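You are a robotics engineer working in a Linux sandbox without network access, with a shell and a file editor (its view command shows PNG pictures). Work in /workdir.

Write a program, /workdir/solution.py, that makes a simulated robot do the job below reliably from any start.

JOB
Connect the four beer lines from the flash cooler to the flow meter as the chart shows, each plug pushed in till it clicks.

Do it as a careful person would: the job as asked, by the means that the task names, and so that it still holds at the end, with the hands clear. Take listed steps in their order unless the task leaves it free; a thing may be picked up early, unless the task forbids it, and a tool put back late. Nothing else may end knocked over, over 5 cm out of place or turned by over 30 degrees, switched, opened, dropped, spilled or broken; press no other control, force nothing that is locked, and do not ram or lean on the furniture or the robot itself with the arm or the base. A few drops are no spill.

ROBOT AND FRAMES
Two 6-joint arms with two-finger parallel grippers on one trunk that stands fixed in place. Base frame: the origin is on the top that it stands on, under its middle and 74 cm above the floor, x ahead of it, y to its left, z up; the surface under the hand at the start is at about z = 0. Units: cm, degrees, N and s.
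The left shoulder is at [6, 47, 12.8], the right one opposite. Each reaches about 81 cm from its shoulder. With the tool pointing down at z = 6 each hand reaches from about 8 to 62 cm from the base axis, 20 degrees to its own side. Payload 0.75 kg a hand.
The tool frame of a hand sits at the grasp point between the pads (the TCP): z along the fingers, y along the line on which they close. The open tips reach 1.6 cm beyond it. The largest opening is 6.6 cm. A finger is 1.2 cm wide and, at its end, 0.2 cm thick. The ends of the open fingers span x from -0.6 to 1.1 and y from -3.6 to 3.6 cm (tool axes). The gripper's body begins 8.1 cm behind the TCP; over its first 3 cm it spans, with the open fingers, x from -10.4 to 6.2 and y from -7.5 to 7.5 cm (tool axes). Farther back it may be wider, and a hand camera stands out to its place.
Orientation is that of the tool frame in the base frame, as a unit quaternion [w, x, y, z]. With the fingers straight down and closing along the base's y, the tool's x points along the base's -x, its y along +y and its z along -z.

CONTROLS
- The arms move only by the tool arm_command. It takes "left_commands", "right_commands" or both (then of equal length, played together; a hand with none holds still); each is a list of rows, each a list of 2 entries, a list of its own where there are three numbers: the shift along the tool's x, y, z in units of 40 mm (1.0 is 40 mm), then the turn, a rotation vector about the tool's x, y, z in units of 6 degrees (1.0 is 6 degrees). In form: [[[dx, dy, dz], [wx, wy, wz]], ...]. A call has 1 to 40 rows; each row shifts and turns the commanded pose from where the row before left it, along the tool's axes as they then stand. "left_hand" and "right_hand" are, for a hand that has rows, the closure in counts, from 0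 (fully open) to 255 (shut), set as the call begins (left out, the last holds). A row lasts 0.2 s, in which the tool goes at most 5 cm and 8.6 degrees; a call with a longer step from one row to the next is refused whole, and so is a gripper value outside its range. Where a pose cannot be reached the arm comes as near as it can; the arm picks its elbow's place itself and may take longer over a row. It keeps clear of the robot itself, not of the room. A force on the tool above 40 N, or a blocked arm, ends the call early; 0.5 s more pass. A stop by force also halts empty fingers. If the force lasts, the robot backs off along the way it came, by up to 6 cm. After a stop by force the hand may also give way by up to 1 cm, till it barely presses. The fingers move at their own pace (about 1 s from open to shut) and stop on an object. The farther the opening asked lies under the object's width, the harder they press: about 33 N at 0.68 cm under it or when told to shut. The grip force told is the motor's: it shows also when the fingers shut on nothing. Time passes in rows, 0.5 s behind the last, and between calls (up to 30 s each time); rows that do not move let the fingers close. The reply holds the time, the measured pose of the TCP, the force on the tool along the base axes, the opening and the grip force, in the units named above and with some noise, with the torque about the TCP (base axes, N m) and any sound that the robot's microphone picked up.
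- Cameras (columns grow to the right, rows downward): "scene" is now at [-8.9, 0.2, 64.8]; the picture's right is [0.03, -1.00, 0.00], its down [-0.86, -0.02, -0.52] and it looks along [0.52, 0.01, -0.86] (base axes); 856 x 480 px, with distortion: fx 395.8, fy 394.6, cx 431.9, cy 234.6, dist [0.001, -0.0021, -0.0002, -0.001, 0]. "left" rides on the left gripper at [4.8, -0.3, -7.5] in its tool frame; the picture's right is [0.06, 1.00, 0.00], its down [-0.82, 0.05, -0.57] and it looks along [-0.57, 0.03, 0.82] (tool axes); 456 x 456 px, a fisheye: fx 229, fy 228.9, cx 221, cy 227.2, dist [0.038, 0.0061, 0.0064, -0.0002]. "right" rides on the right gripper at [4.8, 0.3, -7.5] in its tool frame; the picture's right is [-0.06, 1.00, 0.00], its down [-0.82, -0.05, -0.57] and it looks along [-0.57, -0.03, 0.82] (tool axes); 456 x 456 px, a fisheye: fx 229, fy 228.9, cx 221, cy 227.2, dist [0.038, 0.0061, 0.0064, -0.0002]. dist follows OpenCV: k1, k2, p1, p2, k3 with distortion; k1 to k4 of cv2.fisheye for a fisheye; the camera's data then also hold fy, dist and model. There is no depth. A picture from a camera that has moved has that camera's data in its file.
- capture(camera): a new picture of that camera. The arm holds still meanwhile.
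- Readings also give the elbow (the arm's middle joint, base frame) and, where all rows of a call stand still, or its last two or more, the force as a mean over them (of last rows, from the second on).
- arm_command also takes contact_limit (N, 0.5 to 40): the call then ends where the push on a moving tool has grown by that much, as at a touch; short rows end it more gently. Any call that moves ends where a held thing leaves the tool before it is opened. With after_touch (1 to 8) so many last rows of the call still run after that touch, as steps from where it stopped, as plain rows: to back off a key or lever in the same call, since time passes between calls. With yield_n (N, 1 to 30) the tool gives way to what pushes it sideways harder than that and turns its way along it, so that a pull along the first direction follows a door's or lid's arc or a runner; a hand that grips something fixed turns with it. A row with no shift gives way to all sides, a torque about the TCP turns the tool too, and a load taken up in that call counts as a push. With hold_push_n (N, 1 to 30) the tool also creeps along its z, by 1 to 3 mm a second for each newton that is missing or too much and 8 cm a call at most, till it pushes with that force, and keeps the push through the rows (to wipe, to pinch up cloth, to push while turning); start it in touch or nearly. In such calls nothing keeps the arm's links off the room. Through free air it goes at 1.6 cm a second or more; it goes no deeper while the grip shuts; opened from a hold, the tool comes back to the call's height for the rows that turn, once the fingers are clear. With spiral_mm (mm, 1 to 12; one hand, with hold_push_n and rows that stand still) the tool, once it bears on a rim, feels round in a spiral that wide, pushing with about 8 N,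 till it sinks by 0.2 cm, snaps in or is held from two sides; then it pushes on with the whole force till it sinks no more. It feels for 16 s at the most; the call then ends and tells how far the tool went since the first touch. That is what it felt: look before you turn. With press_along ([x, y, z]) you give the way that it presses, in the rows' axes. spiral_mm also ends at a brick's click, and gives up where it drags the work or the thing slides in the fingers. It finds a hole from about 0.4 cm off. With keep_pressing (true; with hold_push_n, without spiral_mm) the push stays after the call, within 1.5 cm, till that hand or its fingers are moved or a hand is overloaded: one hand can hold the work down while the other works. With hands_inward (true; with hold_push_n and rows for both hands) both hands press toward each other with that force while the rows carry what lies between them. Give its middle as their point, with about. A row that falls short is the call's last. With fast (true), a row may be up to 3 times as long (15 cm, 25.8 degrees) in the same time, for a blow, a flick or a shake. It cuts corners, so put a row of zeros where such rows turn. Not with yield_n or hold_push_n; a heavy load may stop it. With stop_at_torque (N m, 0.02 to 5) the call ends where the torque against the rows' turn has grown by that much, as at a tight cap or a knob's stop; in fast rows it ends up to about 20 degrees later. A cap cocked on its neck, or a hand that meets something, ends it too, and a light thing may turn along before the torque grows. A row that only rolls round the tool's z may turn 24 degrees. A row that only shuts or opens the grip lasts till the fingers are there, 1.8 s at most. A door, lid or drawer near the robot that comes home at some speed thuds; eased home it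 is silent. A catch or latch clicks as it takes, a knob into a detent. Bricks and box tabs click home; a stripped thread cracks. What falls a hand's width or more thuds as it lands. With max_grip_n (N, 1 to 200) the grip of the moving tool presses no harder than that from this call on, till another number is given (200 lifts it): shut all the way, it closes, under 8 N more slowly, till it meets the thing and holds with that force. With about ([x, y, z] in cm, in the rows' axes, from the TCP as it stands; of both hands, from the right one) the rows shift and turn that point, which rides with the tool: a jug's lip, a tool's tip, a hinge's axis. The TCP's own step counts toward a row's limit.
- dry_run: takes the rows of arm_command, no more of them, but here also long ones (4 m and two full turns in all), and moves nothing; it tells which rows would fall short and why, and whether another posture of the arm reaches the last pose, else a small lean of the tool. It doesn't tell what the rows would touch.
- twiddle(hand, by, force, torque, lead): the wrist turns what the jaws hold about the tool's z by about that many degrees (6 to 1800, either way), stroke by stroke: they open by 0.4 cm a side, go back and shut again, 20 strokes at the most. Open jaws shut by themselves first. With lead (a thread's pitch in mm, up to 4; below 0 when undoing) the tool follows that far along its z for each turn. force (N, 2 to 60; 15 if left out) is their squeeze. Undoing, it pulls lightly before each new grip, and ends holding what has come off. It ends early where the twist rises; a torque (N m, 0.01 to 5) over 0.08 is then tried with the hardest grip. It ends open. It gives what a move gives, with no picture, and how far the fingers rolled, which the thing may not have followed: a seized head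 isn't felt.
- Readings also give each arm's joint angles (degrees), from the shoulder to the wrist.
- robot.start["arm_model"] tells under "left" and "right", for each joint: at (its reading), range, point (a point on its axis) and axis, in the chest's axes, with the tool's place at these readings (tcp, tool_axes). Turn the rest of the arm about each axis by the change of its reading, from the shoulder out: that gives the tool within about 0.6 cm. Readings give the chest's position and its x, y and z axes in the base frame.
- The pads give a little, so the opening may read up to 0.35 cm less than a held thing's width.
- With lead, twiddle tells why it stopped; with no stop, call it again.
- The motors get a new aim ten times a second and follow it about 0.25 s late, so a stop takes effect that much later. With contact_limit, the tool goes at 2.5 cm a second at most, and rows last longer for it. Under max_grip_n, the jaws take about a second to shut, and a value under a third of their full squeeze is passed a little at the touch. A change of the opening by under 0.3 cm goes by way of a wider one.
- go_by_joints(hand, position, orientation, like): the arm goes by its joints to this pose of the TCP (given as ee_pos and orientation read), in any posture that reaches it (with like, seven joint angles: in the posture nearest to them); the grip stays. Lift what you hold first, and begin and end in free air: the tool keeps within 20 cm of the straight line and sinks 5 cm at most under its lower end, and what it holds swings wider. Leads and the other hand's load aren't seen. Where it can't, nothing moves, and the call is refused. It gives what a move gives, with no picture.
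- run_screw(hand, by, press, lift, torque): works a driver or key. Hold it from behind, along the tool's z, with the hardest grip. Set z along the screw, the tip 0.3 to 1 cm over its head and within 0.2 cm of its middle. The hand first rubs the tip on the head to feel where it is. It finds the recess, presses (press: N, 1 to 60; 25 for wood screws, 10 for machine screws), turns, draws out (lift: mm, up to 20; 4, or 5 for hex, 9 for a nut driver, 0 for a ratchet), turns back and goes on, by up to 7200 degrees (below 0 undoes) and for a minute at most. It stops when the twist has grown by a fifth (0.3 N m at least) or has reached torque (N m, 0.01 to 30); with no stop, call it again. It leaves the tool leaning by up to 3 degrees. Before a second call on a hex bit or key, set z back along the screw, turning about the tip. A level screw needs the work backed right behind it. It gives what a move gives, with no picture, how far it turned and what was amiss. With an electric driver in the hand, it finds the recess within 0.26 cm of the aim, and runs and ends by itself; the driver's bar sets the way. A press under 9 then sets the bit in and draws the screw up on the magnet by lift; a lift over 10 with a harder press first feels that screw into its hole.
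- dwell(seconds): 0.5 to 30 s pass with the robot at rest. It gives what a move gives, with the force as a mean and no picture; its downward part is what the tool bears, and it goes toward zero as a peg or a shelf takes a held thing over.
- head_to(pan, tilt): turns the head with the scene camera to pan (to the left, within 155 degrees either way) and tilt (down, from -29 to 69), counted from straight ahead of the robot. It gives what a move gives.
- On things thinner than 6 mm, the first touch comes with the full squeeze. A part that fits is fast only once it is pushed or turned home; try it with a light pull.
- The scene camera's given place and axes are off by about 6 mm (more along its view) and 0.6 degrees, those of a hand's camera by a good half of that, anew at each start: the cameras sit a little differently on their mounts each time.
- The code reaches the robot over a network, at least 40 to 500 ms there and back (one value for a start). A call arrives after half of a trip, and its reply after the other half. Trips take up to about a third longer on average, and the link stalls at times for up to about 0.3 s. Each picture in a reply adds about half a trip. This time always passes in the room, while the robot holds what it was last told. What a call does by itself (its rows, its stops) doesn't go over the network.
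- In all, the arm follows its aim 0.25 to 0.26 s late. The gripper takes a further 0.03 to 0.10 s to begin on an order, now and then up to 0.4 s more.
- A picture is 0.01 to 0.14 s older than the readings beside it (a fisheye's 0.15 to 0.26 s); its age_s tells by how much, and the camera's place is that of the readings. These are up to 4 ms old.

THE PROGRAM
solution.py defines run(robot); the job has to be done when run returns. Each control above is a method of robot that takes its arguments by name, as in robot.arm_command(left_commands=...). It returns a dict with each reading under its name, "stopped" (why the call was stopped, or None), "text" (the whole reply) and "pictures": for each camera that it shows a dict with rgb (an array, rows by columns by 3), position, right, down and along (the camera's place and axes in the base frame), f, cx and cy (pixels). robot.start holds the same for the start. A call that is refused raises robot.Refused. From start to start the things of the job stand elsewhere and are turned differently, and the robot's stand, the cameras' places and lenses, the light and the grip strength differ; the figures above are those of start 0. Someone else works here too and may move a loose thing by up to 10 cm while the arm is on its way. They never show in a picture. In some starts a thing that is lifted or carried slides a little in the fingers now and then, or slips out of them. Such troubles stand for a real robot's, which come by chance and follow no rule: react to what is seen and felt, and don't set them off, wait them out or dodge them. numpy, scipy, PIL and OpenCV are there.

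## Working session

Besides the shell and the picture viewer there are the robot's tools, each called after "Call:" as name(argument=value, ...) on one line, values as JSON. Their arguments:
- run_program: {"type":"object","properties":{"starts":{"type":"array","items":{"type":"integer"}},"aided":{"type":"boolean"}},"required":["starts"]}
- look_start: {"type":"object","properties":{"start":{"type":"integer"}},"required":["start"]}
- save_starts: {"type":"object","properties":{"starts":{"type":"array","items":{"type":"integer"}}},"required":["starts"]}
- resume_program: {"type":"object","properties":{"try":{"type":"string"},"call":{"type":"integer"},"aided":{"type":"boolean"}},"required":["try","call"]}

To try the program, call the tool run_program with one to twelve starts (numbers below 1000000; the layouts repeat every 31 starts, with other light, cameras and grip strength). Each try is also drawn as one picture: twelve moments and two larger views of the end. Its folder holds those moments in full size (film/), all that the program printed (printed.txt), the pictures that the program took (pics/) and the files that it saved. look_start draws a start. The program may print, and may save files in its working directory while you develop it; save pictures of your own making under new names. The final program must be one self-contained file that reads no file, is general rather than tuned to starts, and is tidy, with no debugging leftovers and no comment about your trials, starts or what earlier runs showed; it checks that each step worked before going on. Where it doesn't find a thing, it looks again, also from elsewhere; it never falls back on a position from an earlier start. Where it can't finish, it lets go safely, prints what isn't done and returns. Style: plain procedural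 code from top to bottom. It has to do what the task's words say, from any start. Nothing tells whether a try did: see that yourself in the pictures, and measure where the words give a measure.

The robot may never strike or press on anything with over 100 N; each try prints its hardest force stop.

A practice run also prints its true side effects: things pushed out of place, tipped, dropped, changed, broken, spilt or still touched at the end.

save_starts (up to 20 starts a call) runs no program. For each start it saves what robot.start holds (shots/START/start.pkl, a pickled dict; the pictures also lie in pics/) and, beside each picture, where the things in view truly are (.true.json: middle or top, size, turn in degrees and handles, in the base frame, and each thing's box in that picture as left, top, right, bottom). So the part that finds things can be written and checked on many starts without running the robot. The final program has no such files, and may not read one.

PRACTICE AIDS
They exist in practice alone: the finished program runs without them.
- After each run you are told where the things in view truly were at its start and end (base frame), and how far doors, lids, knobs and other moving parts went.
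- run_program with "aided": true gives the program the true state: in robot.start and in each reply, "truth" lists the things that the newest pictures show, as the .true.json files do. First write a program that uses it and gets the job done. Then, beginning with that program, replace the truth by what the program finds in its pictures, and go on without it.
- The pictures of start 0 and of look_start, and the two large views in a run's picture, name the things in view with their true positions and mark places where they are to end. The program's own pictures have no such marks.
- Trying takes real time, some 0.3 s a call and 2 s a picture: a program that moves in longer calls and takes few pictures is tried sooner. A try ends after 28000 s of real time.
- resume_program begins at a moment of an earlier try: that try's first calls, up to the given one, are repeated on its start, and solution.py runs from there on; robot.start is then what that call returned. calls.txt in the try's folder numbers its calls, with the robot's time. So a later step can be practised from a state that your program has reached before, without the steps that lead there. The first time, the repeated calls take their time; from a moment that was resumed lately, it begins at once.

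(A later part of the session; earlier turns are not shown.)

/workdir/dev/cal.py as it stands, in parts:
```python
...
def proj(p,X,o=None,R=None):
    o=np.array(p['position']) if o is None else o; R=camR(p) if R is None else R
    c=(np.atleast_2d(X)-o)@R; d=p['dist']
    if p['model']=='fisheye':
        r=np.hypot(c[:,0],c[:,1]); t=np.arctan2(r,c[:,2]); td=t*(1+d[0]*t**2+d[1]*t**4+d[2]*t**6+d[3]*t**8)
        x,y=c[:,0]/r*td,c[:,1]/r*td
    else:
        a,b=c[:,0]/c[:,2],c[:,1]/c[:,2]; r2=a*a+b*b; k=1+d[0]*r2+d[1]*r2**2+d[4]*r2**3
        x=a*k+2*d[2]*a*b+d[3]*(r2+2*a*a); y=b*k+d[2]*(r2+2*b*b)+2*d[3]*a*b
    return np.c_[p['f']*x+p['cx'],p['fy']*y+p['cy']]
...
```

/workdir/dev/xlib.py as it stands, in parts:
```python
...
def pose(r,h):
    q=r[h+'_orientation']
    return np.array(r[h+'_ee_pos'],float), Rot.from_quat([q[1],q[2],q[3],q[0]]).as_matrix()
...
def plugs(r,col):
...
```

View /workdir/dev/a.png

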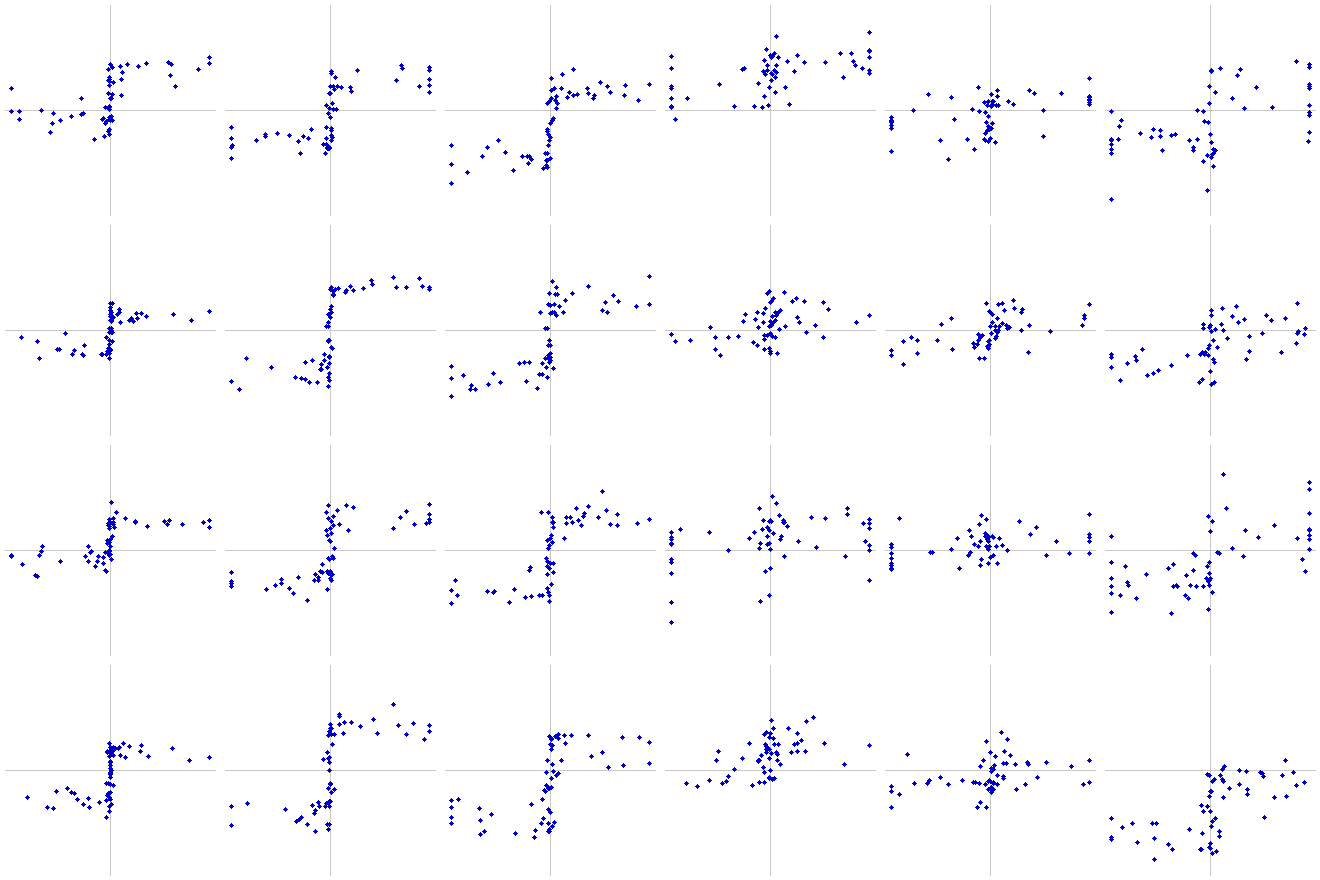

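```bash
cd /workdir; mkdir -p src; cat > src/a_head.py <<'E'
"""Connect the four beer lines from the flash cooler to the flow meter as the chart shows.

The head camera finds the sockets and the loose plugs. The hands lie a few degrees and up to 2 cm from
their readings, so every grasp and every insertion is aimed with the camera of the hand that does it.
Lengths are in cm and angles in degrees. A frame is a 3 x 3 matrix whose columns are its axes.
"""
import itertools

import cv2
import numpy as np
from scipy.spatial.transform import Rotation

COLOURS = ("red", "white", "yellow", "blue")
HANDS = ("left", "right")
UP = np.array([0.0, 0.0, 1.0])

# A plug's frame sits in the middle of its eight-sided body: x toward the tip, z through the upper flat.
BODY_HALF = 1.4
BODY_RADIUS = 0.8
STEM_RADIUS = 0.4
TIP = 3.0

# Each unit has a level row of four sockets, a grey ring around a dark bore each.
SOCKET_HEIGHT = 5.0
SOCKET_PITCH = 5.5
RING_RADIUS = 1.0
BORE_RADIUS = 0.43

E
cat > src/b_geom.py <<'E'

# ---------------------------------------------------------------- geometry and cameras

def turn(axis, degrees):
    return Rotation.from_euler(axis, degrees, degrees=True).as_matrix()


def unit(vectors):
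    return vectors / np.linalg.norm(vectors, axis=-1, keepdims=True)


def heading(vector):
    return float(np.degrees(np.arctan2(vector[1], vector[0])))


def camera_axes(picture):
    return np.array([picture["right"], picture["down"], picture["along"]], float).T


def project(picture, points):
    """Pixels (column, row) of points in the base frame."""
    x, y, z = np.moveaxis((points - picture["position"]) @ camera_axes(picture), -1, 0)
    k = picture["dist"]
    if picture["model"] == "fisheye":
        radius = np.hypot(x, y) + 1e-9
        angle = np.arctan2(radius, z)
        t = angle * angle
        scale = angle * (1 + t * (k[0] + t * (k[1] + t * (k[2] + t * k[3])))) / radius
        u, v = x * scale, y * scale
    else:
        x, y = x / np.maximum(z, 1e-3), y / np.maximum(z, 1e-3)
        t = np.minimum(x * x + y * y, 4.0)
        scale = 1 + t * (k[0] + t * (k[1] + t * k[4]))
        u = x * scale + 2 * k[2] * x * y + k[3] * (t + 2 * x * x)
        v = y * scale + 2 * k[3] * x * y + k[2] * (t + 2 * y * y)
    return np.stack([picture["f"] * u + picture["cx"], picture["fy"] * v + picture["cy"]], -1)


def rays(picture, pixels):
    """Directions in the base frame in which these pixels look."""
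    matrix = np.array([[picture["f"], 0, picture["cx"]], [0, picture["fy"], picture["cy"]], [0, 0, 1]])
    lens = cv2.fisheye if picture["model"] == "fisheye" else cv2
    flat = lens.undistortPoints(np.array(pixels, float).reshape(-1, 1, 2), matrix, np.array(picture["dist"], float))
    return unit(np.c_[flat.reshape(-1, 2), np.ones(len(flat))] @ camera_axes(picture).T)


def sample(image, pixels):
    """Values of a float image at pixels of any shape; 0 outside it."""
    flat = pixels.reshape(-1, 2).astype(np.float32)
    grid = np.concatenate([flat, np.zeros((-len(flat) % 1024, 2), np.float32)]).reshape(-1, 1024, 2)
    values = cv2.remap(image, grid, None, cv2.INTER_LINEAR)
    return values.reshape(grid.shape[0] * 1024, -1)[:len(flat)].reshape(pixels.shape[:-1] + image.shape[2:])


def ramp(values, low, high):
    return np.clip((values - low) / (high - low), 0, 1)


def edge_field(image, blur, floor):
    """The image's gradient, scaled so that any clear edge has a strength near 1."""
    smooth = cv2.GaussianBlur(image, (0, 0), blur)
    field = np.dstack([cv2.Scharr(smooth, -1, 1, 0), cv2.Scharr(smooth, -1, 0, 1)]) / 32
    peak = cv2.dilate(np.linalg.norm(field, axis=2), np.ones((5, 5), np.uint8))
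    return field / (cv2.GaussianBlur(peak, (0, 0), 1.5) + floor / blur)[..., None]


def search(score, start, spread, rounds, count=500):
    """Maximise score, which takes rows of parameters, by drawing ever closer around the best rows."""
    draws = np.random.default_rng(0)
    mean, cover = np.array(start, float), np.diag(np.square(spread))
    for _ in range(rounds):
        rows = draws.multivariate_normal(mean, cover, count)
        best = rows[np.argsort(-score(rows))[:count // 10]]
        cover = 0.8 * (best - mean).T @ (best - mean) / len(best) + 0.1 * cover
        mean = best.mean(0)
    return mean

E
cat > src/c_plug.py <<'E'

# ---------------------------------------------------------------- seeing plugs

def colour_strength(picture, colour):
    """An image that is high on a line of this colour and about 0 on the table and the fingers."""
    r, g, b = np.moveaxis(picture["rgb"].astype(np.float32), 2, 0)
    if colour == "red":
        return r - np.maximum(g, b)
    if colour == "yellow":
        return np.minimum(r, g) - b
    if colour == "blue":
        return b - (r + g) / 2
    return np.minimum(np.minimum(r, g), b)


def colour_masks(picture):
    """Soft masks, 0 to 1, for the four colours, for light grey plastic and for the green table."""
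    rgb = cv2.GaussianBlur(picture["rgb"].astype(np.float32), (0, 0), 0.5) + 8
    r, g, b = np.moveaxis(rgb, 2, 0)
    top, low = rgb.max(2), rgb.min(2)
    green = (g - (r + b) / 2) / g
    table = (green > 0.08) & (g >= top) & (top > 45)
    weight = cv2.GaussianBlur(table.astype(np.float32), (0, 0), 9) + 1e-3
    ground = (cv2.GaussianBlur(low * table, (0, 0), 9) + 0.15) / weight
    pale = ramp((top - low) / top, 0.3, 0.2)
    return {
        "red": ramp((r - np.maximum(g, b)) / r, 0.25, 0.45),
        "yellow": ramp((np.minimum(r, g) - b) / top, 0.25, 0.42) * ramp(g / r, 0.55, 0.68) * ramp(g / r, 1.2, 1.08),
        "blue": ramp((b - np.maximum(r, 0.9 * g)) / b, 0.12, 0.32),
        "white": pale * ramp(low / ground, 1.15, 1.5),
        "grey": pale * ramp(low / ground, 1.0, 1.3),
        "table": ramp(green, 0.04, 0.1) * ramp(g / top, 0.9, 0.98),
    }


def plug_likeness(picture, masks, colour, centres, axes):
    """How well plugs with these centres and axes match: a body with free sides, a stem and a hose."""
    across = unit(np.cross(axes, centres - picture["position"]))

    def seen(mask, along, aside=(0.0,)):
        offsets = np.array(list(itertools.product(along, aside)))
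        points = centres[:, None] + offsets[:, :1] * axes[:, None] + offsets[:, 1:] * across[:, None]
        return sample(masks[mask], project(picture, points))

    body = seen(colour, (-0.9, 0, 0.9), (-0.5, 0, 0.5)).mean(1)
    sides = 1 - seen(colour, (-0.9, 0, 0.9), (-1.4, 1.4)).mean(1)
    ends = 1 - seen(colour, (-2.9, 2.8), (-0.8, 0.8)).mean(1)
    stem = seen("grey", (2.35, 2.75)).mean(1)
    past_stem = 1 - seen("grey" if colour == "white" else colour, (3.9, 4.4)).mean(1)
    hose = seen(colour, (-3.0, -3.8, -4.6), (-0.2, 0, 0.2)).reshape(-1, 3, 3).max(2).mean(1)
    table = seen("table", (-3, -1, 1, 3), (-2.2, 2.2)).mean(1)
    return (body ** 2 * sides * ends * (0.3 + 0.7 * stem) * (0.4 + 0.6 * past_stem) * (0.3 + 0.7 * hose)
            * (0.3 + 0.7 * ramp(table, 0, 0.5)))


def find_plugs(picture, masks, colour, near, within):
    """Plugs of this colour that lie on the table around a point, as (score, centre, yaw), the best first."""
    steps = np.arange(-within, within, 0.3)
    grid = np.stack(np.meshgrid(near[0] + steps, near[1] + steps, [BODY_RADIUS]), -1)[:, :, 0]
    cover = cv2.blur(sample(masks[colour], project(picture, grid)), (3, 3))
    spots = grid[(cover > 0.6) & (cv2.blur(cover, (25, 25)) < 0.45)]
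    if not len(spots):
        return []
    yaws = np.arange(-180, 180, 10)
    scores = np.array([plug_likeness(picture, masks, colour, spots, np.tile(turn("z", yaw)[:, 0], (len(spots), 1)))
                       for yaw in yaws])
    found = []
    while scores.max() > 0.12 and len(found) < 4:
        row, spot = np.unravel_index(scores.argmax(), scores.shape)
        found.append((float(scores[row, spot]), spots[spot], float(yaws[row])))
        scores[:, np.linalg.norm(spots - spots[spot], axis=1) < 3.0] = 0
    return found


def outline_match(picture, field, centres, frames, rear, front, radius, crease=0.0):
    """How well the outlines of eight-sided prisms lie on edges that rise inward: (sum, length), in pixels.

    With crease, the edge between the lit upper flats and the shaded rear face counts too.
    """
    angles = np.radians(np.arange(8) * 45.0)
    flats = np.stack([0 * angles, np.cos(angles), np.sin(angles)], 1)
    ring = (flats + np.roll(flats, 1, 0)) * radius / (1 + np.cos(np.pi / 4))
    corners = np.concatenate([ring + [rear, 0, 0], ring + [front, 0, 0]])
    pixels = project(picture, centres[:, None] + corners @ frames.transpose(0, 2, 1))
    eye = np.einsum("ni,nij->nj", picture["position"] - centres, frames)
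    shown = (eye @ flats.T > radius).astype(float)
    rear_shown, front_shown = eye[:, :1] < rear, eye[:, :1] > front
    here, after = np.arange(8), (np.arange(8) + 1) % 8
    first, second = pixels[:, np.r_[here, here, 8 + after]], pixels[:, np.r_[8 + here, after, 8 + here]]
    sense = np.concatenate([np.roll(shown, 1, 1) - shown, shown - rear_shown * (1 - crease * shown),
                            shown - front_shown], 1)
    span = second - first
    along = np.array([0.15, 0.38, 0.62, 0.85])[:, None]
    slope = sample(field, first[:, :, None] + along * span[:, :, None]).mean(2)
    flux = slope[..., 0] * span[..., 1] - slope[..., 1] * span[..., 0]
    return (sense * flux).sum(1), (np.abs(sense) * np.linalg.norm(span, axis=2)).sum(1)


def fit_plug(picture, colour, centre, frame, spread, stem):
    """Refine a plug's pose on its outline. Returns centre, frame and the share of the outline that matches.

    spread tells how far it may be off: along and about the x, y and z of its frame.
    """
    strength = colour_strength(picture, colour)
    spread = np.array(spread, float)

    def poses(rows):
        turns = Rotation.from_euler("xyz", rows[:, 3:], degrees=True).as_matrix()
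        return centre + rows[:, :3] @ frame.T, frame @ turns

    def score(rows):
        centres, frames = poses(rows)
        total = outline_match(picture, body_edges, centres, frames, -BODY_HALF, BODY_HALF, BODY_RADIUS, 0.5)[0]
        if stem:
            total += outline_match(picture, stem_edges, centres, frames, TIP - 0.9, TIP, STEM_RADIUS)[0]
        return total - 1.5 * np.square(rows / spread).sum(1)

    best = np.zeros(6)
    for blur, share, rounds in ((2.0, 1.0, 7), (0.8, 0.3, 9)):
        body_edges = edge_field(strength, blur, 3.0)
        stem_edges = edge_field(colour_strength(picture, "white"), blur, 3.0)
        best = search(score, best, spread * share, rounds)
    centres, frames = poses(best[None])
    total, length = outline_match(picture, body_edges, centres, frames, -BODY_HALF, BODY_HALF, BODY_RADIUS)
    return centres[0], frames[0], float(total[0] / length[0])

E
cat > dev/util.py <<'E'
import glob, json, pickle, sys, time, cv2, numpy as np
np.set_printoptions(precision=2,suppress=True,linewidth=160)
exec(''.join(open(f).read() for f in sorted(glob.glob('/workdir/src/*.py'))))
def load(path):
    p=json.load(open(path.replace('.png','.json'))); p={k:(np.array(v) if isinstance(v,list) else v) for k,v in p.items()}
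    p['rgb']=cv2.imread(path)[:,:,::-1].copy(); return p
def pic(run,n,cam): return load(glob.glob(f'/workdir/runs/{run}*/pics/{n:03d}_{cam}.png')[0])
def draw_plug(p,c,F,w=70,k=5,gamma=0.7,flip=True):
    m=project(p,c).astype(int); o=m-w//2
    im=cv2.getRectSubPix(p['rgb'][:,:,::-1].copy(),(w,w),(float(o[0]+(w-1)/2),float(o[1]+(w-1)/2)))
    im=cv2.resize((255*(im/255.)**gamma).astype(np.uint8),None,fx=k,fy=k,interpolation=cv2.INTER_CUBIC)
    a=np.radians(np.arange(8)*45+22.5)
    for u0,u1,r in ((-BODY_HALF,BODY_HALF,BODY_RADIUS),(TIP,TIP,STEM_RADIUS)):
        for u in (u0,u1):
            q=(project(p,c+np.c_[a*0+u,np.cos(a)*r/.924,np.sin(a)*r/.924]@F.T)-o+.5)*k-.5
            for x in q: cv2.circle(im,tuple(np.round(x).astype(int)),2,(255,0,255),-1)
    return im[::-1,::-1].copy() if flip else im
def sheet(ims,cols,name='/workdir/dev/a.png'):
    ims=list(ims)
    while len(ims)%cols: ims.append(ims[0]*0)
    cv2.imwrite(name,np.vstack([np.hstack(ims[i:i+cols]) for i in range(0,len(ims),cols)]))
E
cat > dev/t1.py <<'E'
exec(open('dev/util.py').read())
ims=[]
for run,n,cam,col,near in (('006',7,'left','yellow',(41,50)),('006',10,'left','yellow',(41,50)),('006',12,'left','yellow',(41,50)),('006',10,'left','red',(33,50)),('005',11,'left','white',(33,35)),('005',44,'right','yellow',(41,-8)),('005',40,'right','blue',(27,-13)),('005',8,'left','white',(33,35))):
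    p=pic(run,n,cam); t=time.time(); m=colour_masks(p); f=find_plugs(p,m,col,near,10); t1=time.time()
    if not f: print('none'); continue
    c,F,q=fit_plug(p,col,f[0][1],turn('z',f[0][2]),[.8,.6,.6,8,4,10],True)
    print(col,[(round(a,2),b[:2],y) for a,b,y in f],c,Rotation.from_matrix(F).as_euler('xyz',degrees=True),round(q,2),round(t1-t,2),round(time.time()-t1,2))
    ims.append(draw_plug(p,c,F,w=80,k=4))
L=pickle.load(open('runs/008_start0/log.pkl','rb'))
from xlib import pose
for i,e in enumerate(L[:24]):
    if e[0]!='cap': continue
    p=e[1]['pictures']['left']; t,R=pose(L[i-1][1],'left'); G=R@turn('y',-137)
    c,F,q=fit_plug(p,'yellow',t+G@[1.0,0,-0.8],G,[.6,.3,.4,4,6,2],False)
    print('hand',G.T@(c-t),Rotation.from_matrix(G.T@F).as_euler('xyz',degrees=True),round(q,2),'tip',G.T@(c+TIP*F[:,0]-t))
    if len(ims)<12: ims.append(draw_plug(p,c,F,w=80,k=4))
sheet(ims,4)
E
python3 dev/t1.py
```

```text
yellow [(0.62, array([40.3, 50.2]), 90.0)] [40.36 50.72 -0.32] [ 2.39 -0.25 92.86] 0.68 0.18 0.43
yellow [(0.96, array([40.6, 50.2]), 90.0)] [40.48 50.62  0.08] [ 2.4   0.38 93.39] 0.65 0.18 0.44
yellow [(0.8, array([40.6, 50.2]), 90.0)] [40.56 51.15 -0.18] [ 3.62  1.34 93.77] 0.65 0.16 0.44
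red [(1.0, array([32.3, 49.6]), 80.0)] [32.01 49.89  0.33] [ 1.33  0.72 79.2 ] 0.63 0.18 0.43
white [(0.98, array([32.3, 35.5]), 100.0), (0.15, array([34.1, 26.5]), -80.0), (0.13, array([33.2, 31.3]), -90.0)] [32.82 36.22 -0.05] [ 4.58 -0.29 97.92] 0.61 0.19 0.42
yellow [(1.0, array([41.8, -8.7]), -90.0), (0.13, array([41.8,  1.8]), 90.0)] [41.97 -8.25  0.63] [  1.95  -4.25 -97.03] 0.77 0.2 0.43
blue [(1.0, array([ 27.2, -13.7]), -90.0)] [ 27.34 -13.36   0.64] [  2.57  -3.35 -89.9 ] 0.68 0.17 0.38
white [(0.91, array([31.7, 35.8]), 100.0), (0.13, array([32.3, 31. ]), -90.0), (0.12, array([32.9, 27.7]), 110.0)] [32.45 36.47 -0.32] [ 2.94 -0.86 97.72] 0.62 0.19 0.45
hand [ 2.03 -0.13 -1.57] [1.39 0.39 1.17] 0.61 tip [ 5.03 -0.07 -1.59]
hand [ 2.05 -0.15 -1.6 ] [1.52 0.69 1.07] 0.63 tip [ 5.05 -0.1  -1.63]
hand [ 2.07 -0.18 -1.54] [1.23 0.66 1.  ] 0.63 tip [ 5.07 -0.13 -1.58]
hand [ 2.07 -0.16 -1.52] [1.3  0.74 1.11] 0.61 tip [ 5.06 -0.1  -1.56]
hand [ 2.08 -0.16 -1.54] [1.22 0.59 1.09] 0.61 tip [ 5.08 -0.11 -1.57]
hand [ 2.11 -0.14 -1.57] [1.26 0.68 1.07] 0.61 tip [ 5.11 -0.09 -1.61]
hand [ 2.1  -0.17 -1.58] [1.27 0.75 1.05] 0.6 tip [ 5.1  -0.11 -1.62]
hand [ 2.07 -0.15 -1.57] [1.51 0.73 0.95] 0.6 tip [ 5.07 -0.1  -1.61]
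hand [ 2.04 -0.15 -1.55] [1.35 0.55 0.96] 0.62 tip [ 5.04 -0.1  -1.58]
hand [ 2.   -0.14 -1.63] [-0.2   4.38  0.85] 0.6 tip [ 4.99 -0.1  -1.85]
hand [ 2.04 -0.16 -1.64] [0.22 4.61 0.76] 0.63 tip [ 5.03 -0.12 -1.88]
hand [ 2.08 -0.17 -1.62] [0.22 4.49 0.76] 0.62 tip [ 5.08 -0.13 -1.85]
```

View /workdir/dev/a.png

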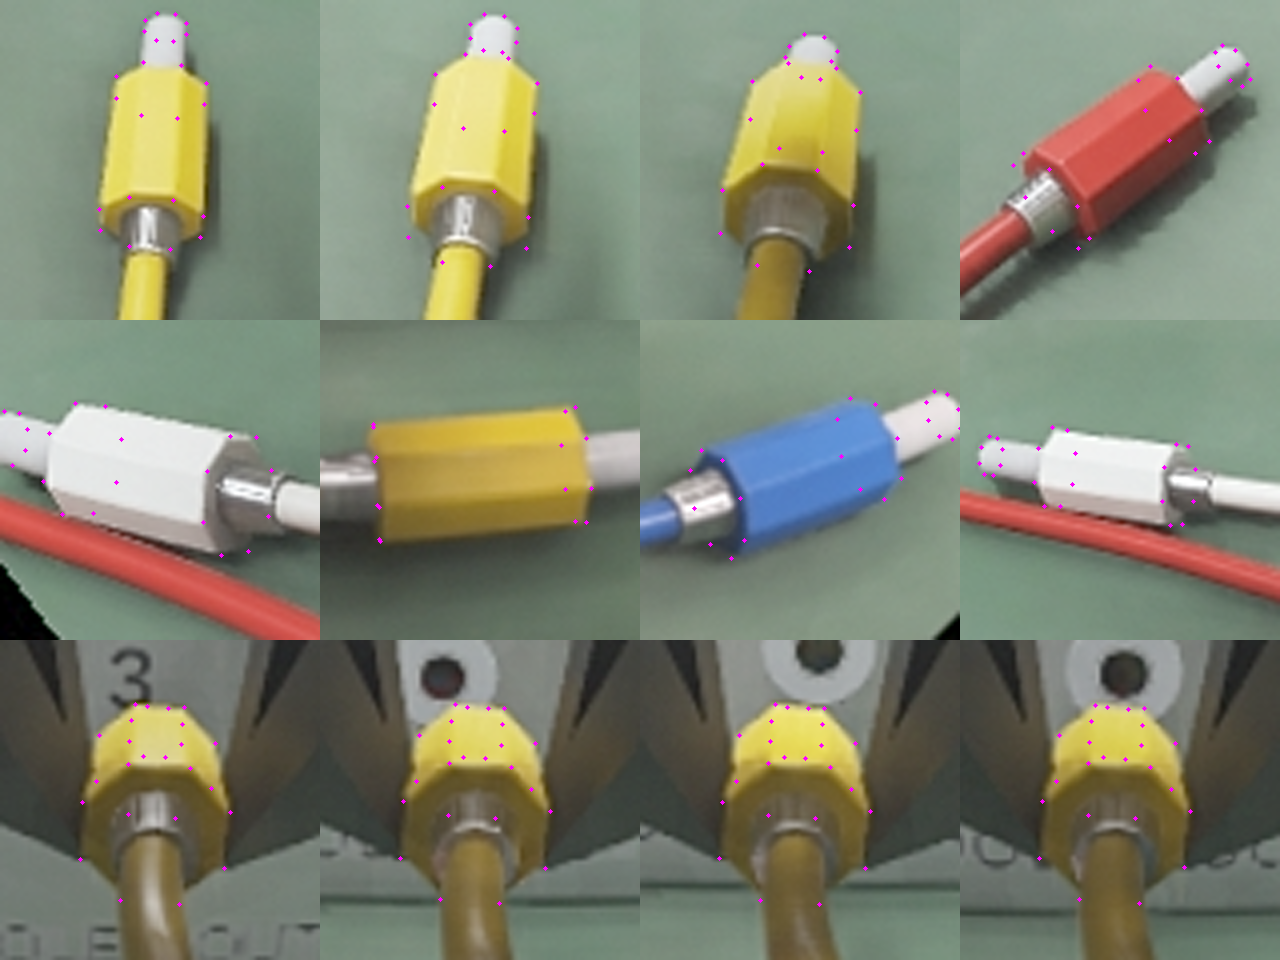

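```bash
cd /workdir; cat > dev/t2.py <<'E'
exec(open('dev/util.py').read())
from xlib import pose
ims=[]
# fingertips rectified onto the tool plane z=1.6
gx,gy=np.meshgrid(np.arange(-1.5,2.0,0.02),np.arange(-5.5,5.5,0.02),indexing='ij')
for h in HANDS:
    acc=[]
    for i in range(31):
        s=pickle.load(open(f'shots/{i}/start.pkl','rb')); p=s['pictures'][h]; t,R=pose(s,h)
        P=t+np.stack([gx,gy,gx*0+1.6],-1)@R.T
        im=sample(p['rgb'].astype(np.float32),project(p,P))[:,:,::-1]; acc.append(im)
        if i<3: print(h,R.T@(p['position']-t),(R.T@camera_axes(p)).T.ravel(),s[h+'_width'])
    for im in (acc[1],acc[4],acc[7],np.median(acc,0)):
        im=np.clip(255*(im/255)**.6,0,255).astype(np.uint8).copy()
        for x in (-1,0,1):
            for y in range(-5,6): cv2.circle(im,(int((y+5.5)/.02),int((x+1.5)/.02)),1,(0,0,255),-1)
        ims.append(im)
sheet([ims[i//2+4*(i%2)] for i in range(8)],2)
E
python3 dev/t2.py
```

```text
left [ 4.83 -0.26 -7.46] [ 0.06  1.    0.   -0.82  0.05 -0.57 -0.57  0.03  0.82] 6.59
left [ 4.84 -0.34 -7.47] [ 0.06  1.   -0.   -0.82  0.05 -0.58 -0.57  0.03  0.82] 6.6
left [ 4.83 -0.21 -7.45] [ 0.06  1.    0.   -0.82  0.05 -0.58 -0.57  0.03  0.82] 6.6
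right [ 4.8   0.25 -7.42] [-0.06  1.    0.   -0.82 -0.05 -0.58 -0.57 -0.03  0.82] 6.58
right [ 4.8   0.3  -7.41] [-0.06  1.   -0.   -0.82 -0.05 -0.58 -0.57 -0.03  0.82] 6.59
right [ 4.78  0.34 -7.42] [-0.06  1.    0.   -0.82 -0.05 -0.57 -0.57 -0.04  0.82] 6.59
```

View /workdir/dev/a.png

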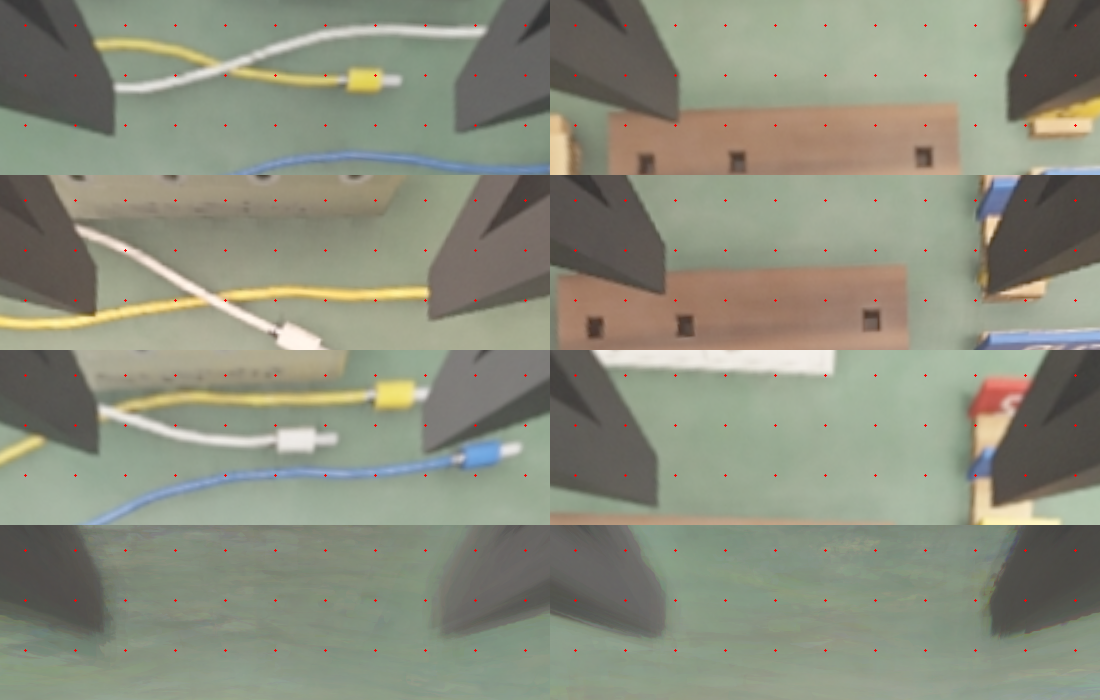

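```bash
cd /workdir; cat > src/d_hand.py <<'E'

def camera_offset(picture, tcp, tool, width):
    """How far a hand's camera sits from its given place, in tool axes, judged by the open fingertips.

    Returns the offset and the share of the fingertips' outline that matches.
    """
    rgb = picture["rgb"].astype(np.float32)
    dullness = 2 * rgb.min(2) - 3 * rgb.max(2)
    outline = np.array([[-1.2, 0.6], [-0.15, 0.03], [0.75, 0.03], [0.2, 2.0]])
    along = np.linspace(0.1, 0.9, 6)[:, None]

    def match(offsets):
        total = length = 0
        for side in (-1, 1):
            points = np.c_[outline[:, 0], side * (width / 2 + outline[:, 1]), np.full(4, FINGER_END)]
            pixels = project(picture, tcp + (points - offsets[:, None]) @ tool.T)
            span = np.diff(pixels, axis=1)
            slope = sample(edges, pixels[:, :-1, None] + along * span[:, :, None]).mean(2)
            total += side * (slope[..., 1] * span[..., 0] - slope[..., 0] * span[..., 1]).sum(1)
            length += np.linalg.norm(span, axis=2).sum(1)
        return total / length

    offset = np.zeros(3)
    for blur, spread in ((3.0, 0.4), (1.0, 0.1)):
        edges = edge_field(dullness, blur, 6.0)
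        offset = search(match, offset, [spread] * 3, 6)
    return offset, float(match(offset[None])[0])

E
sed -i 's/^TIP = 3.0$/TIP = 3.0\n\n# The fingers end this far beyond the tool centre point.\nFINGER_END = 1.6/' src/a_head.py
cat > dev/t2.py <<'E'
exec(open('dev/util.py').read())
from xlib import pose
for h in HANDS:
    O=[]
    for i in range(31):
        s=pickle.load(open(f'shots/{i}/start.pkl','rb')); p=s['pictures'][h]; t,R=pose(s,h)
        o,q=camera_offset(p,t,R,s[h+'_width']); O.append(np.r_[o,q])
    O=np.array(O); print(h,O.mean(0),O.std(0),O[0],np.sort(O[:,3]),np.abs(O).max(0))
E
python3 dev/t2.py
```

```text
left [-0.11  0.05 -0.14  0.62] [0.38 0.17 0.42 0.05] [ 0.08  0.19 -0.65  0.64] [0.51 0.52 0.54 0.55 0.57 0.58 0.59 0.6  0.6  0.61 0.62 0.62 0.62 0.63 0.63 0.63 0.63 0.64 0.64 0.64 0.65 0.65 0.65 0.66 0.66 0.66 0.66 0.67 0.68 0.69 0.69] [0.85 0.41 0.84 0.69]
right [-0.02 -0.01 -0.3   0.67] [0.28 0.22 0.35 0.04] [ 0.24 -0.09 -0.2   0.64] [0.57 0.6  0.62 0.62 0.62 0.62 0.63 0.64 0.65 0.65 0.65 0.65 0.66 0.66 0.66 0.67 0.67 0.67 0.67 0.68 0.68 0.68 0.69 0.69 0.69 0.71 0.71 0.71 0.72 0.72 0.77] [0.94 0.55 1.19 0.77]
```

```bash
cd /workdir; sed -i 's/outline = np.array(\[\[-1.2, 0.6\], \[-0.15, 0.03\], \[0.75, 0.03\], \[0.2, 2.0\]\])/outline = np.array([[-1.05, 0.55], [0.0, -0.02], [0.9, -0.02], [0.35, 1.95]])/' src/d_hand.py
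cat > src/e_socket.py <<'E'

# ---------------------------------------------------------------- seeing sockets

def grey_image(picture):
    return np.sqrt(picture["rgb"].astype(np.float32).mean(2) * 128)


def circle(radius, count):
    """Points around a socket's middle, in a frame whose x goes into the socket."""
    angles = np.linspace(0, 2 * np.pi, count, endpoint=False)
    return radius * np.stack([0 * angles, np.cos(angles), np.sin(angles)], 1)


def socket_likeness(picture, free, centres):
    """How much each place looks like a dark bore in an even grey ring; free marks the pixels that count."""
    grey = grey_image(picture)

    def level(points):
        pixels = project(picture, centres[..., None, :] + points)
        values, weights = sample(grey, pixels), sample(free, pixels) + 1e-4
        mean = np.average(values, -1, weights)
        return mean, np.sqrt(np.average(np.square(values - mean[..., None]), -1, weights)), weights.mean(-1)

    bore, _, bore_seen = level(circle(0.55 * BORE_RADIUS, 6))
    ring, uneven, ring_seen = level(circle((BORE_RADIUS + RING_RADIUS) / 2 + 0.03, 12))
    return np.maximum(ring - bore - 1.5 * uneven, 0) / (ring + 10) * ramp(np.minimum(bore_seen, ring_seen), 0.1, 0.45)


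def row_places(centres, frames):
    """The four sockets of rows with these middles and frames, from left to right."""
    steps = (1.5 - np.arange(4))[:, None] * SOCKET_PITCH
    return centres[..., None, :] + steps * frames[..., None, :, 1]


def rows_in_scene(picture):
    """The middles of the cooler's and the meter's rows of sockets, or None. The meter's face is the dark one."""
    step = SOCKET_PITCH / 22
    grid = np.stack(np.meshgrid(np.arange(35, 70, step), np.arange(-40, 70, step), [SOCKET_HEIGHT]), -1)[:, :, 0]
    likeness = socket_likeness(picture, np.ones(picture["rgb"].shape[:2], np.float32), grid)
    likeness = cv2.dilate(likeness.astype(np.float32), np.ones((3, 3), np.uint8))
    scores = np.max([np.prod([np.roll(likeness, (22 * i - 33, round(slant * (i - 1.5))), (0, 1)) for i in range(4)], 0)
                     for slant in (-1.3, 0, 1.3)], 0) ** 0.25
    scores = cv2.blur(scores, (3, 3))
    middles = []
    for _ in range(2):
        if scores.max() < 0.05:
            return None
        middles.append(grid[np.unravel_index(scores.argmax(), scores.shape)])
        scores[np.abs(grid[..., 1] - middles[-1][1]) < 4 * SOCKET_PITCH] = 0
    between = np.array([[0, i * SOCKET_PITCH, 0] for i in (-1, 0, 1)])
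    middles.sort(key=lambda middle: -sample(grey_image(picture), project(picture, middle + between)).mean())
    return {"cooler": middles[0], "meter": middles[1]}


def ring_match(picture, edges, centres, frames):
    """How well sockets lie on the picture's edges: the sum along the rims of bore and ring, in pixels."""
    total = 0
    for radius in (BORE_RADIUS, RING_RADIUS):
        pixels = project(picture, centres[..., None, :] + circle(radius, 28) @ np.swapaxes(frames, -1, -2))
        span = (np.roll(pixels, -1, -2) - np.roll(pixels, 1, -2)) / 2
        slope = sample(edges, pixels)
        flux = slope[..., 1] * span[..., 0] - slope[..., 0] * span[..., 1]
        total += 1.5 * flux.sum(-1) if radius == BORE_RADIUS else np.maximum(-flux, 0.5 * flux).sum(-1)
    return total


def fit_row(picture, near):
    """The middle and frame of the row of sockets near a point, seen whole by a hand's camera, or None."""
    step = 0.15
    aside, up = np.arange(-16, 16, step), np.arange(-6, 6, step)
    grid = near + np.stack(np.meshgrid([0], aside, up, indexing="ij"), -1)[0]
    likeness = socket_likeness(picture, np.ones(picture["rgb"].shape[:2], np.float32), grid).astype(np.float32)
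    peaks = np.argwhere((likeness == cv2.dilate(likeness, np.ones((15, 15), np.uint8))) & (likeness > 0.1))
    spots = grid[tuple(peaks[np.argsort(-likeness[tuple(peaks.T)])[:8]].T)]
    fours = [np.array(four) for four in itertools.combinations(sorted(spots, key=lambda spot: -spot[1]), 4)]
    if not fours:
        return None
    four = min(fours, key=lambda spots: np.abs(np.diff(spots, axis=0) + [0, SOCKET_PITCH, 0]).sum())
    if np.abs(np.diff(four, axis=0) + [0, SOCKET_PITCH, 0]).max() > 1.5 or np.abs(np.diff(four, 2, axis=0)).max() > 0.7:
        return None

    def poses(rows):
        return four.mean(0) + rows[:, :3], Rotation.from_euler("xz", rows[:, 3:], degrees=True).as_matrix()

    def near_peaks(rows):
        return -np.square(project(picture, row_places(*poses(rows))) - project(picture, four)).sum((1, 2))

    def on_edges(rows):
        centres, frames = poses(rows)
        return ring_match(picture, edges, row_places(centres, frames), frames[:, None]).sum(1)

    edges = edge_field(grey_image(picture), 0.9, 2.0)
    best = search(near_peaks, np.zeros(5), [2.5, 1, 1.5, 4, 5], 14)
    centres, frames = poses(search(on_edges, best, [0.15, 0.08, 0.1, 0.4, 0.8], 8)[None])
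    return centres[0], frames[0]


def fit_socket(picture, free, near, frame, within, depth):
    """The middle of the socket near a point, or None. depth tells how far off the point may be along the view."""
    steps = np.arange(-within, within, 0.06)
    grid = near + np.stack(np.meshgrid([0], steps, steps), -1).reshape(-1, 3) @ frame.T
    likeness = socket_likeness(picture, free, grid)
    if likeness.max() < 0.12:
        return None
    spot = grid[likeness > 0.9 * likeness.max()].mean(0)
    ways = np.array([unit(spot - picture["position"]), frame[:, 1], frame[:, 2]])
    edges = edge_field(grey_image(picture), 0.9, 2.0) * cv2.erode(free, np.ones((3, 3), np.uint8))[..., None]

    def score(rows):
        return ring_match(picture, edges, spot + rows @ ways, frame) - np.square(rows[:, 0] / depth)

    return spot + search(score, np.zeros(3), [depth, 0.12, 0.12], 8) @ ways

E
cat > src/g_move.py <<'E'

# ---------------------------------------------------------------- arms
# A pose is [x, y, z, yaw, pitch, roll]. At zero angles the fingers point down; pitch leans their tips
# toward yaw, which is the way a held plug points, and roll turns the hand about that way.

def tool_frame(pose):
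    return Rotation.from_euler("ZXY", [pose[3], pose[5], 180 - pose[4]], degrees=True).as_matrix()


def wrapped(angle):
    return (angle + 180) % 360 - 180


def pose_of(position, frame, yaw_near):
    yaw, roll, lean = Rotation.from_matrix(frame).as_euler("ZXY", degrees=True)
    return np.r_[position, yaw_near + wrapped(yaw - yaw_near), wrapped(180 - lean), roll]


def arm_chain(start, hand):
    """An arm's joint axes, ranges and tool in the base frame, as they stand at the start."""
    model, chest = start["arm_model"][hand], np.array(start["chest axes"], float)
    chain = {name: np.array(model[name], float)[JOINTS] for name in ("at", "range", "point", "axis")}
    chain["point"] = chain["point"] @ chest + start["chest position"]
    chain["axis"] = unit(chain["axis"] @ chest)
    chain["tcp"] = np.array(model["tcp"]) @ chest + start["chest position"]
    chain["tool"] = Rotation.from_matrix((np.array(model["tool_axes"]) @ chest).T).as_matrix()
    return chain


def forward(chain, joints):
    """The tool's position and frame at these joint angles, and its motion for a radian of each joint."""
    turns = Rotation.from_rotvec(chain["axis"] * (joints - chain["at"])[:, None], degrees=True).as_matrix()
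    frame, shift, points, axes = np.eye(3), np.zeros(3), [], []
    for point, axis, rotation in zip(chain["point"], chain["axis"], turns):
        points.append(frame @ point + shift)
        axes.append(frame @ axis)
        shift = shift + frame @ (point - rotation @ point)
        frame = frame @ rotation
    position = frame @ chain["tcp"] + shift
    return position, frame @ chain["tool"], np.c_[np.cross(axes, position - np.array(points)), 20 * np.array(axes)].T


def inverse(chain, joints, pose):
    """The joint angles near the given ones that put the tool at a pose, or None."""
    wanted = tool_frame(pose)
    for _ in range(25):
        position, frame, motion = forward(chain, joints)
        error = np.r_[pose[:3] - position, 20 * Rotation.from_matrix(wanted @ frame.T).as_rotvec()]
        if np.linalg.norm(error) < 0.005:
            return joints
        step = np.degrees(np.linalg.solve(motion.T @ motion + 0.3 * np.eye(6), motion.T @ error))
        joints = joints + step * min(1, 20 / np.abs(step).max())
    return None


def between(first, last, step, swing):
    """Poses on the straight way from first (left out) to last, at most step cm and swing degrees apart."""
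    change = last - first
    count = int(max(np.linalg.norm(change[:3]) / step, np.linalg.norm(change[3:]) / swing)) + 1
    return [first + change * (i + 1) / count for i in range(count)]


def route_margin(chain, joints, poses):
    """By how many degrees the arm stays off its stops, its full stretch and a straight wrist along a route."""
    margin = np.inf
    for first, last in zip(poses, poses[1:]):
        for pose in between(first, last, 10, 20):
            joints = inverse(chain, joints, pose)
            if joints is None:
                return -np.inf
            margin = min(margin, *(joints - chain["range"][:, 0]), *(chain["range"][:, 1] - joints),
                         (joints[2] - STRAIGHT_ELBOW) / 2, joints[4] - 5)
            if margin < 0:
                return margin
    return margin


def take_readings(rig, reply):
    for hand in HANDS:
        arm = rig[hand]
        w, x, y, z = reply[hand + "_orientation"]
        arm["pose"] = pose_of(reply[hand + "_ee_pos"], Rotation.from_quat([x, y, z, w]).as_matrix(), arm["aim"][3])
        coarse = np.array(reply[hand + "_joint angles"], float)[JOINTS]
        fine = inverse(arm["chain"], coarse, arm["pose"])
        arm["joints"] = coarse if fine is None else fine
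        arm["width"] = reply[hand + "_width"]


def command(rig, hand, poses, opening=None, **options):
    """Send the hand's aim through these poses, a row each. Returns the reply."""
    arm, rows = rig[hand], []
    for first, last in zip([arm["aim"]] + poses, poses):
        frame = tool_frame(first)
        swing = Rotation.from_matrix(frame.T @ tool_frame(last)).as_rotvec(degrees=True)
        rows.append([((last[:3] - first[:3]) @ frame / 4).tolist(), (swing / 6).tolist()])
    if opening is not None:
        options[hand + "_hand"] = round(255 * (1 - opening / FULL_OPENING))
    reply = rig["robot"].arm_command(**{hand + "_commands": rows}, **options)
    arm["aim"] = poses[-1]
    take_readings(rig, reply)
    if reply["stopped"]:
        arm["aim"], arm["lead"] = arm["pose"], np.zeros(6)
    return reply


def aim_with_lead(arm, joints, lead):
    return pose_of(*forward(arm["chain"], joints + lead)[:2], arm["aim"][3])


def move(rig, hand, pose, step=3.0, opening=None):
    """Go straight to a pose through free air. Returns whether the hand got there unhindered.

    A joint trails its aim by its dead band, so the aim leads by that much in the way the joint is going.
    """
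    arm = rig[hand]
    before = near_end = joints = arm["joints"]
    for passed in between(arm["pose"], pose, 4, 10):
        near_end, joints = joints, inverse(arm["chain"], joints, passed)
        if joints is None:
            return False
    way = np.sign(joints - near_end) * (np.abs(joints - near_end) > 0.025)
    lead = np.where(way == 0, arm["lead"], way * DEAD_BAND)
    aim = aim_with_lead(arm, joints, lead)
    aim[3] = pose[3] + wrapped(aim[3] - pose[3])
    poses = between(arm["aim"], aim, step, 2.2 * step + 1)
    poses[-1:] = [(poses[-2] + 2 * aim) / 3, aim, aim] if len(poses) > 1 else [aim, aim]
    for first in range(0, len(poses), 40):
        if command(rig, hand, poses[first:first + 40], opening)["stopped"]:
            return False
    moved = (arm["joints"] - before) * way > 0.06
    arm["lead"] = np.where(moved, lead, np.clip(joints + lead - arm["joints"], -DEAD_BAND, DEAD_BAND))
    arm["aim"] = aim_with_lead(arm, arm["joints"], arm["lead"])
    return bool(np.linalg.norm(arm["pose"][:3] - pose[:3]) < 2.5)


def settle(rig, hand, pose, tolerance):
    """Go to a nearby pose and correct until the readings agree with it."""
    for _ in range(6):
        if not move(rig, hand, pose, 0.8):
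            return False
        if np.linalg.norm(rig[hand]["pose"][:3] - pose[:3]) < tolerance:
            break
    return True


def set_opening(rig, hand, opening):
    command(rig, hand, [rig[hand]["aim"]] * 5, opening)


def look(rig, hand):
    """A picture from a hand's camera, with the camera's place corrected."""
    picture = dict(rig["robot"].capture(camera=hand)["pictures"][hand])
    picture["position"] = picture["position"] + tool_frame(rig[hand]["pose"]) @ rig[hand]["camera"]
    return picture


def make_rig(robot):
    """What the program knows of the robot: for each hand its chain, its aim and its readings."""
    rig = {"robot": robot}
    for hand in HANDS:
        rig[hand] = {"chain": arm_chain(robot.start, hand), "aim": np.zeros(6), "lead": np.zeros(6),
                     "camera": np.zeros(3)}
    take_readings(rig, robot.start)
    for hand in HANDS:
        rig[hand]["aim"] = rig[hand]["pose"]
    return rig

E
cat >> src/a_head.py <<'E'
JOINTS = [0, 1, 3, 4, 5, 6]
DEAD_BAND = np.array([0.27, 0.5, 0.5, 0.12, 0.12, 0.3])
STRAIGHT_ELBOW = 15.0
FULL_OPENING = 6.6
PARK = {"left": np.array([24.0, 45, 28, 0, 0, 0]), "right": np.array([24.0, -42, 28, 0, 0, 0])}

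E
cat > dev/t3.py <<'E'
exec(open('dev/util.py').read())
for i in (0,1,4,5,7,11,29,30,14,28):
    p=pickle.load(open(f'shots/{i}/start.pkl','rb'))['pictures']['scene']; t=time.time(); print(i,rows_in_scene(p),round(time.time()-t,2))
p=pic('005',40,'right'); t=time.time(); r=fit_row(p,np.array([47,-2,5.])); print(r[0],Rotation.from_matrix(r[1]).as_euler('xyz',degrees=True),time.time()-t)
one=np.ones((456,456),np.float32)
for s in row_places(*r): print(s,fit_socket(p,one,s,r[1],1.5,1.0))
for n in (42,44): print(fit_socket(pic('005',n,'right'),one,row_places(*r)[2],r[1],2,1.0))
for n in (8,11,13): print(fit_socket(pic('005',n,'left'),one,np.array([47,26.5,6]),np.eye(3),2,1.0))
E
python3 dev/t3.py
```

```text
0 {'cooler': array([46.5, 25.5,  5. ]), 'meter': array([46.5 , -3.75,  5.  ])} 0.37
1 {'cooler': array([52.  , 37.75,  5.  ]), 'meter': array([52.25,  7.75,  5.  ])} 0.29
4 {'cooler': array([53.5 , 33.25,  5.  ]), 'meter': array([53.25,  2.75,  5.  ])} 0.27
5 {'cooler': array([53.25, 32.75,  5.  ]), 'meter': array([53.5,  2.5,  5. ])} 0.24
7 {'cooler': array([45., 31.,  5.]), 'meter': array([45.  ,  1.75,  5.  ])} 0.25
11 {'cooler': array([51.75, 32.75,  5.  ]), 'meter': array([51.75,  2.75,  5.  ])} 0.25
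29 {'cooler': array([46.5, 32.5,  5. ]), 'meter': array([46.5,  2.5,  5. ])} 0.28
30 {'cooler': array([49.25, 32.75,  5.  ]), 'meter': array([49.5 ,  3.25,  5.  ])} 0.33
14 {'cooler': array([47.75, 27.  ,  5.  ]), 'meter': array([47.5, -2.5,  5. ])} 0.25
28 {'cooler': array([46.  , 27.25,  5.  ]), 'meter': array([46.  , -2.75,  5.  ])} 0.32
[47.47 -4.12  5.54] [-1.04  0.   -3.35] 0.263216495513916
[47.95  4.11  5.39] [47.03  3.78  5.74]
[47.63 -1.38  5.49] [46.86 -1.7   5.71]
[47.31 -6.87  5.59] [46.34 -6.81  5.91]
[ 46.98 -12.36   5.69] [ 45.93 -12.     6.  ]
[46.19 -6.44  5.9 ]
[45.9  -6.15  6.07]
None
[46.   26.9   4.84]
[46.36 26.48  5.  ]
```

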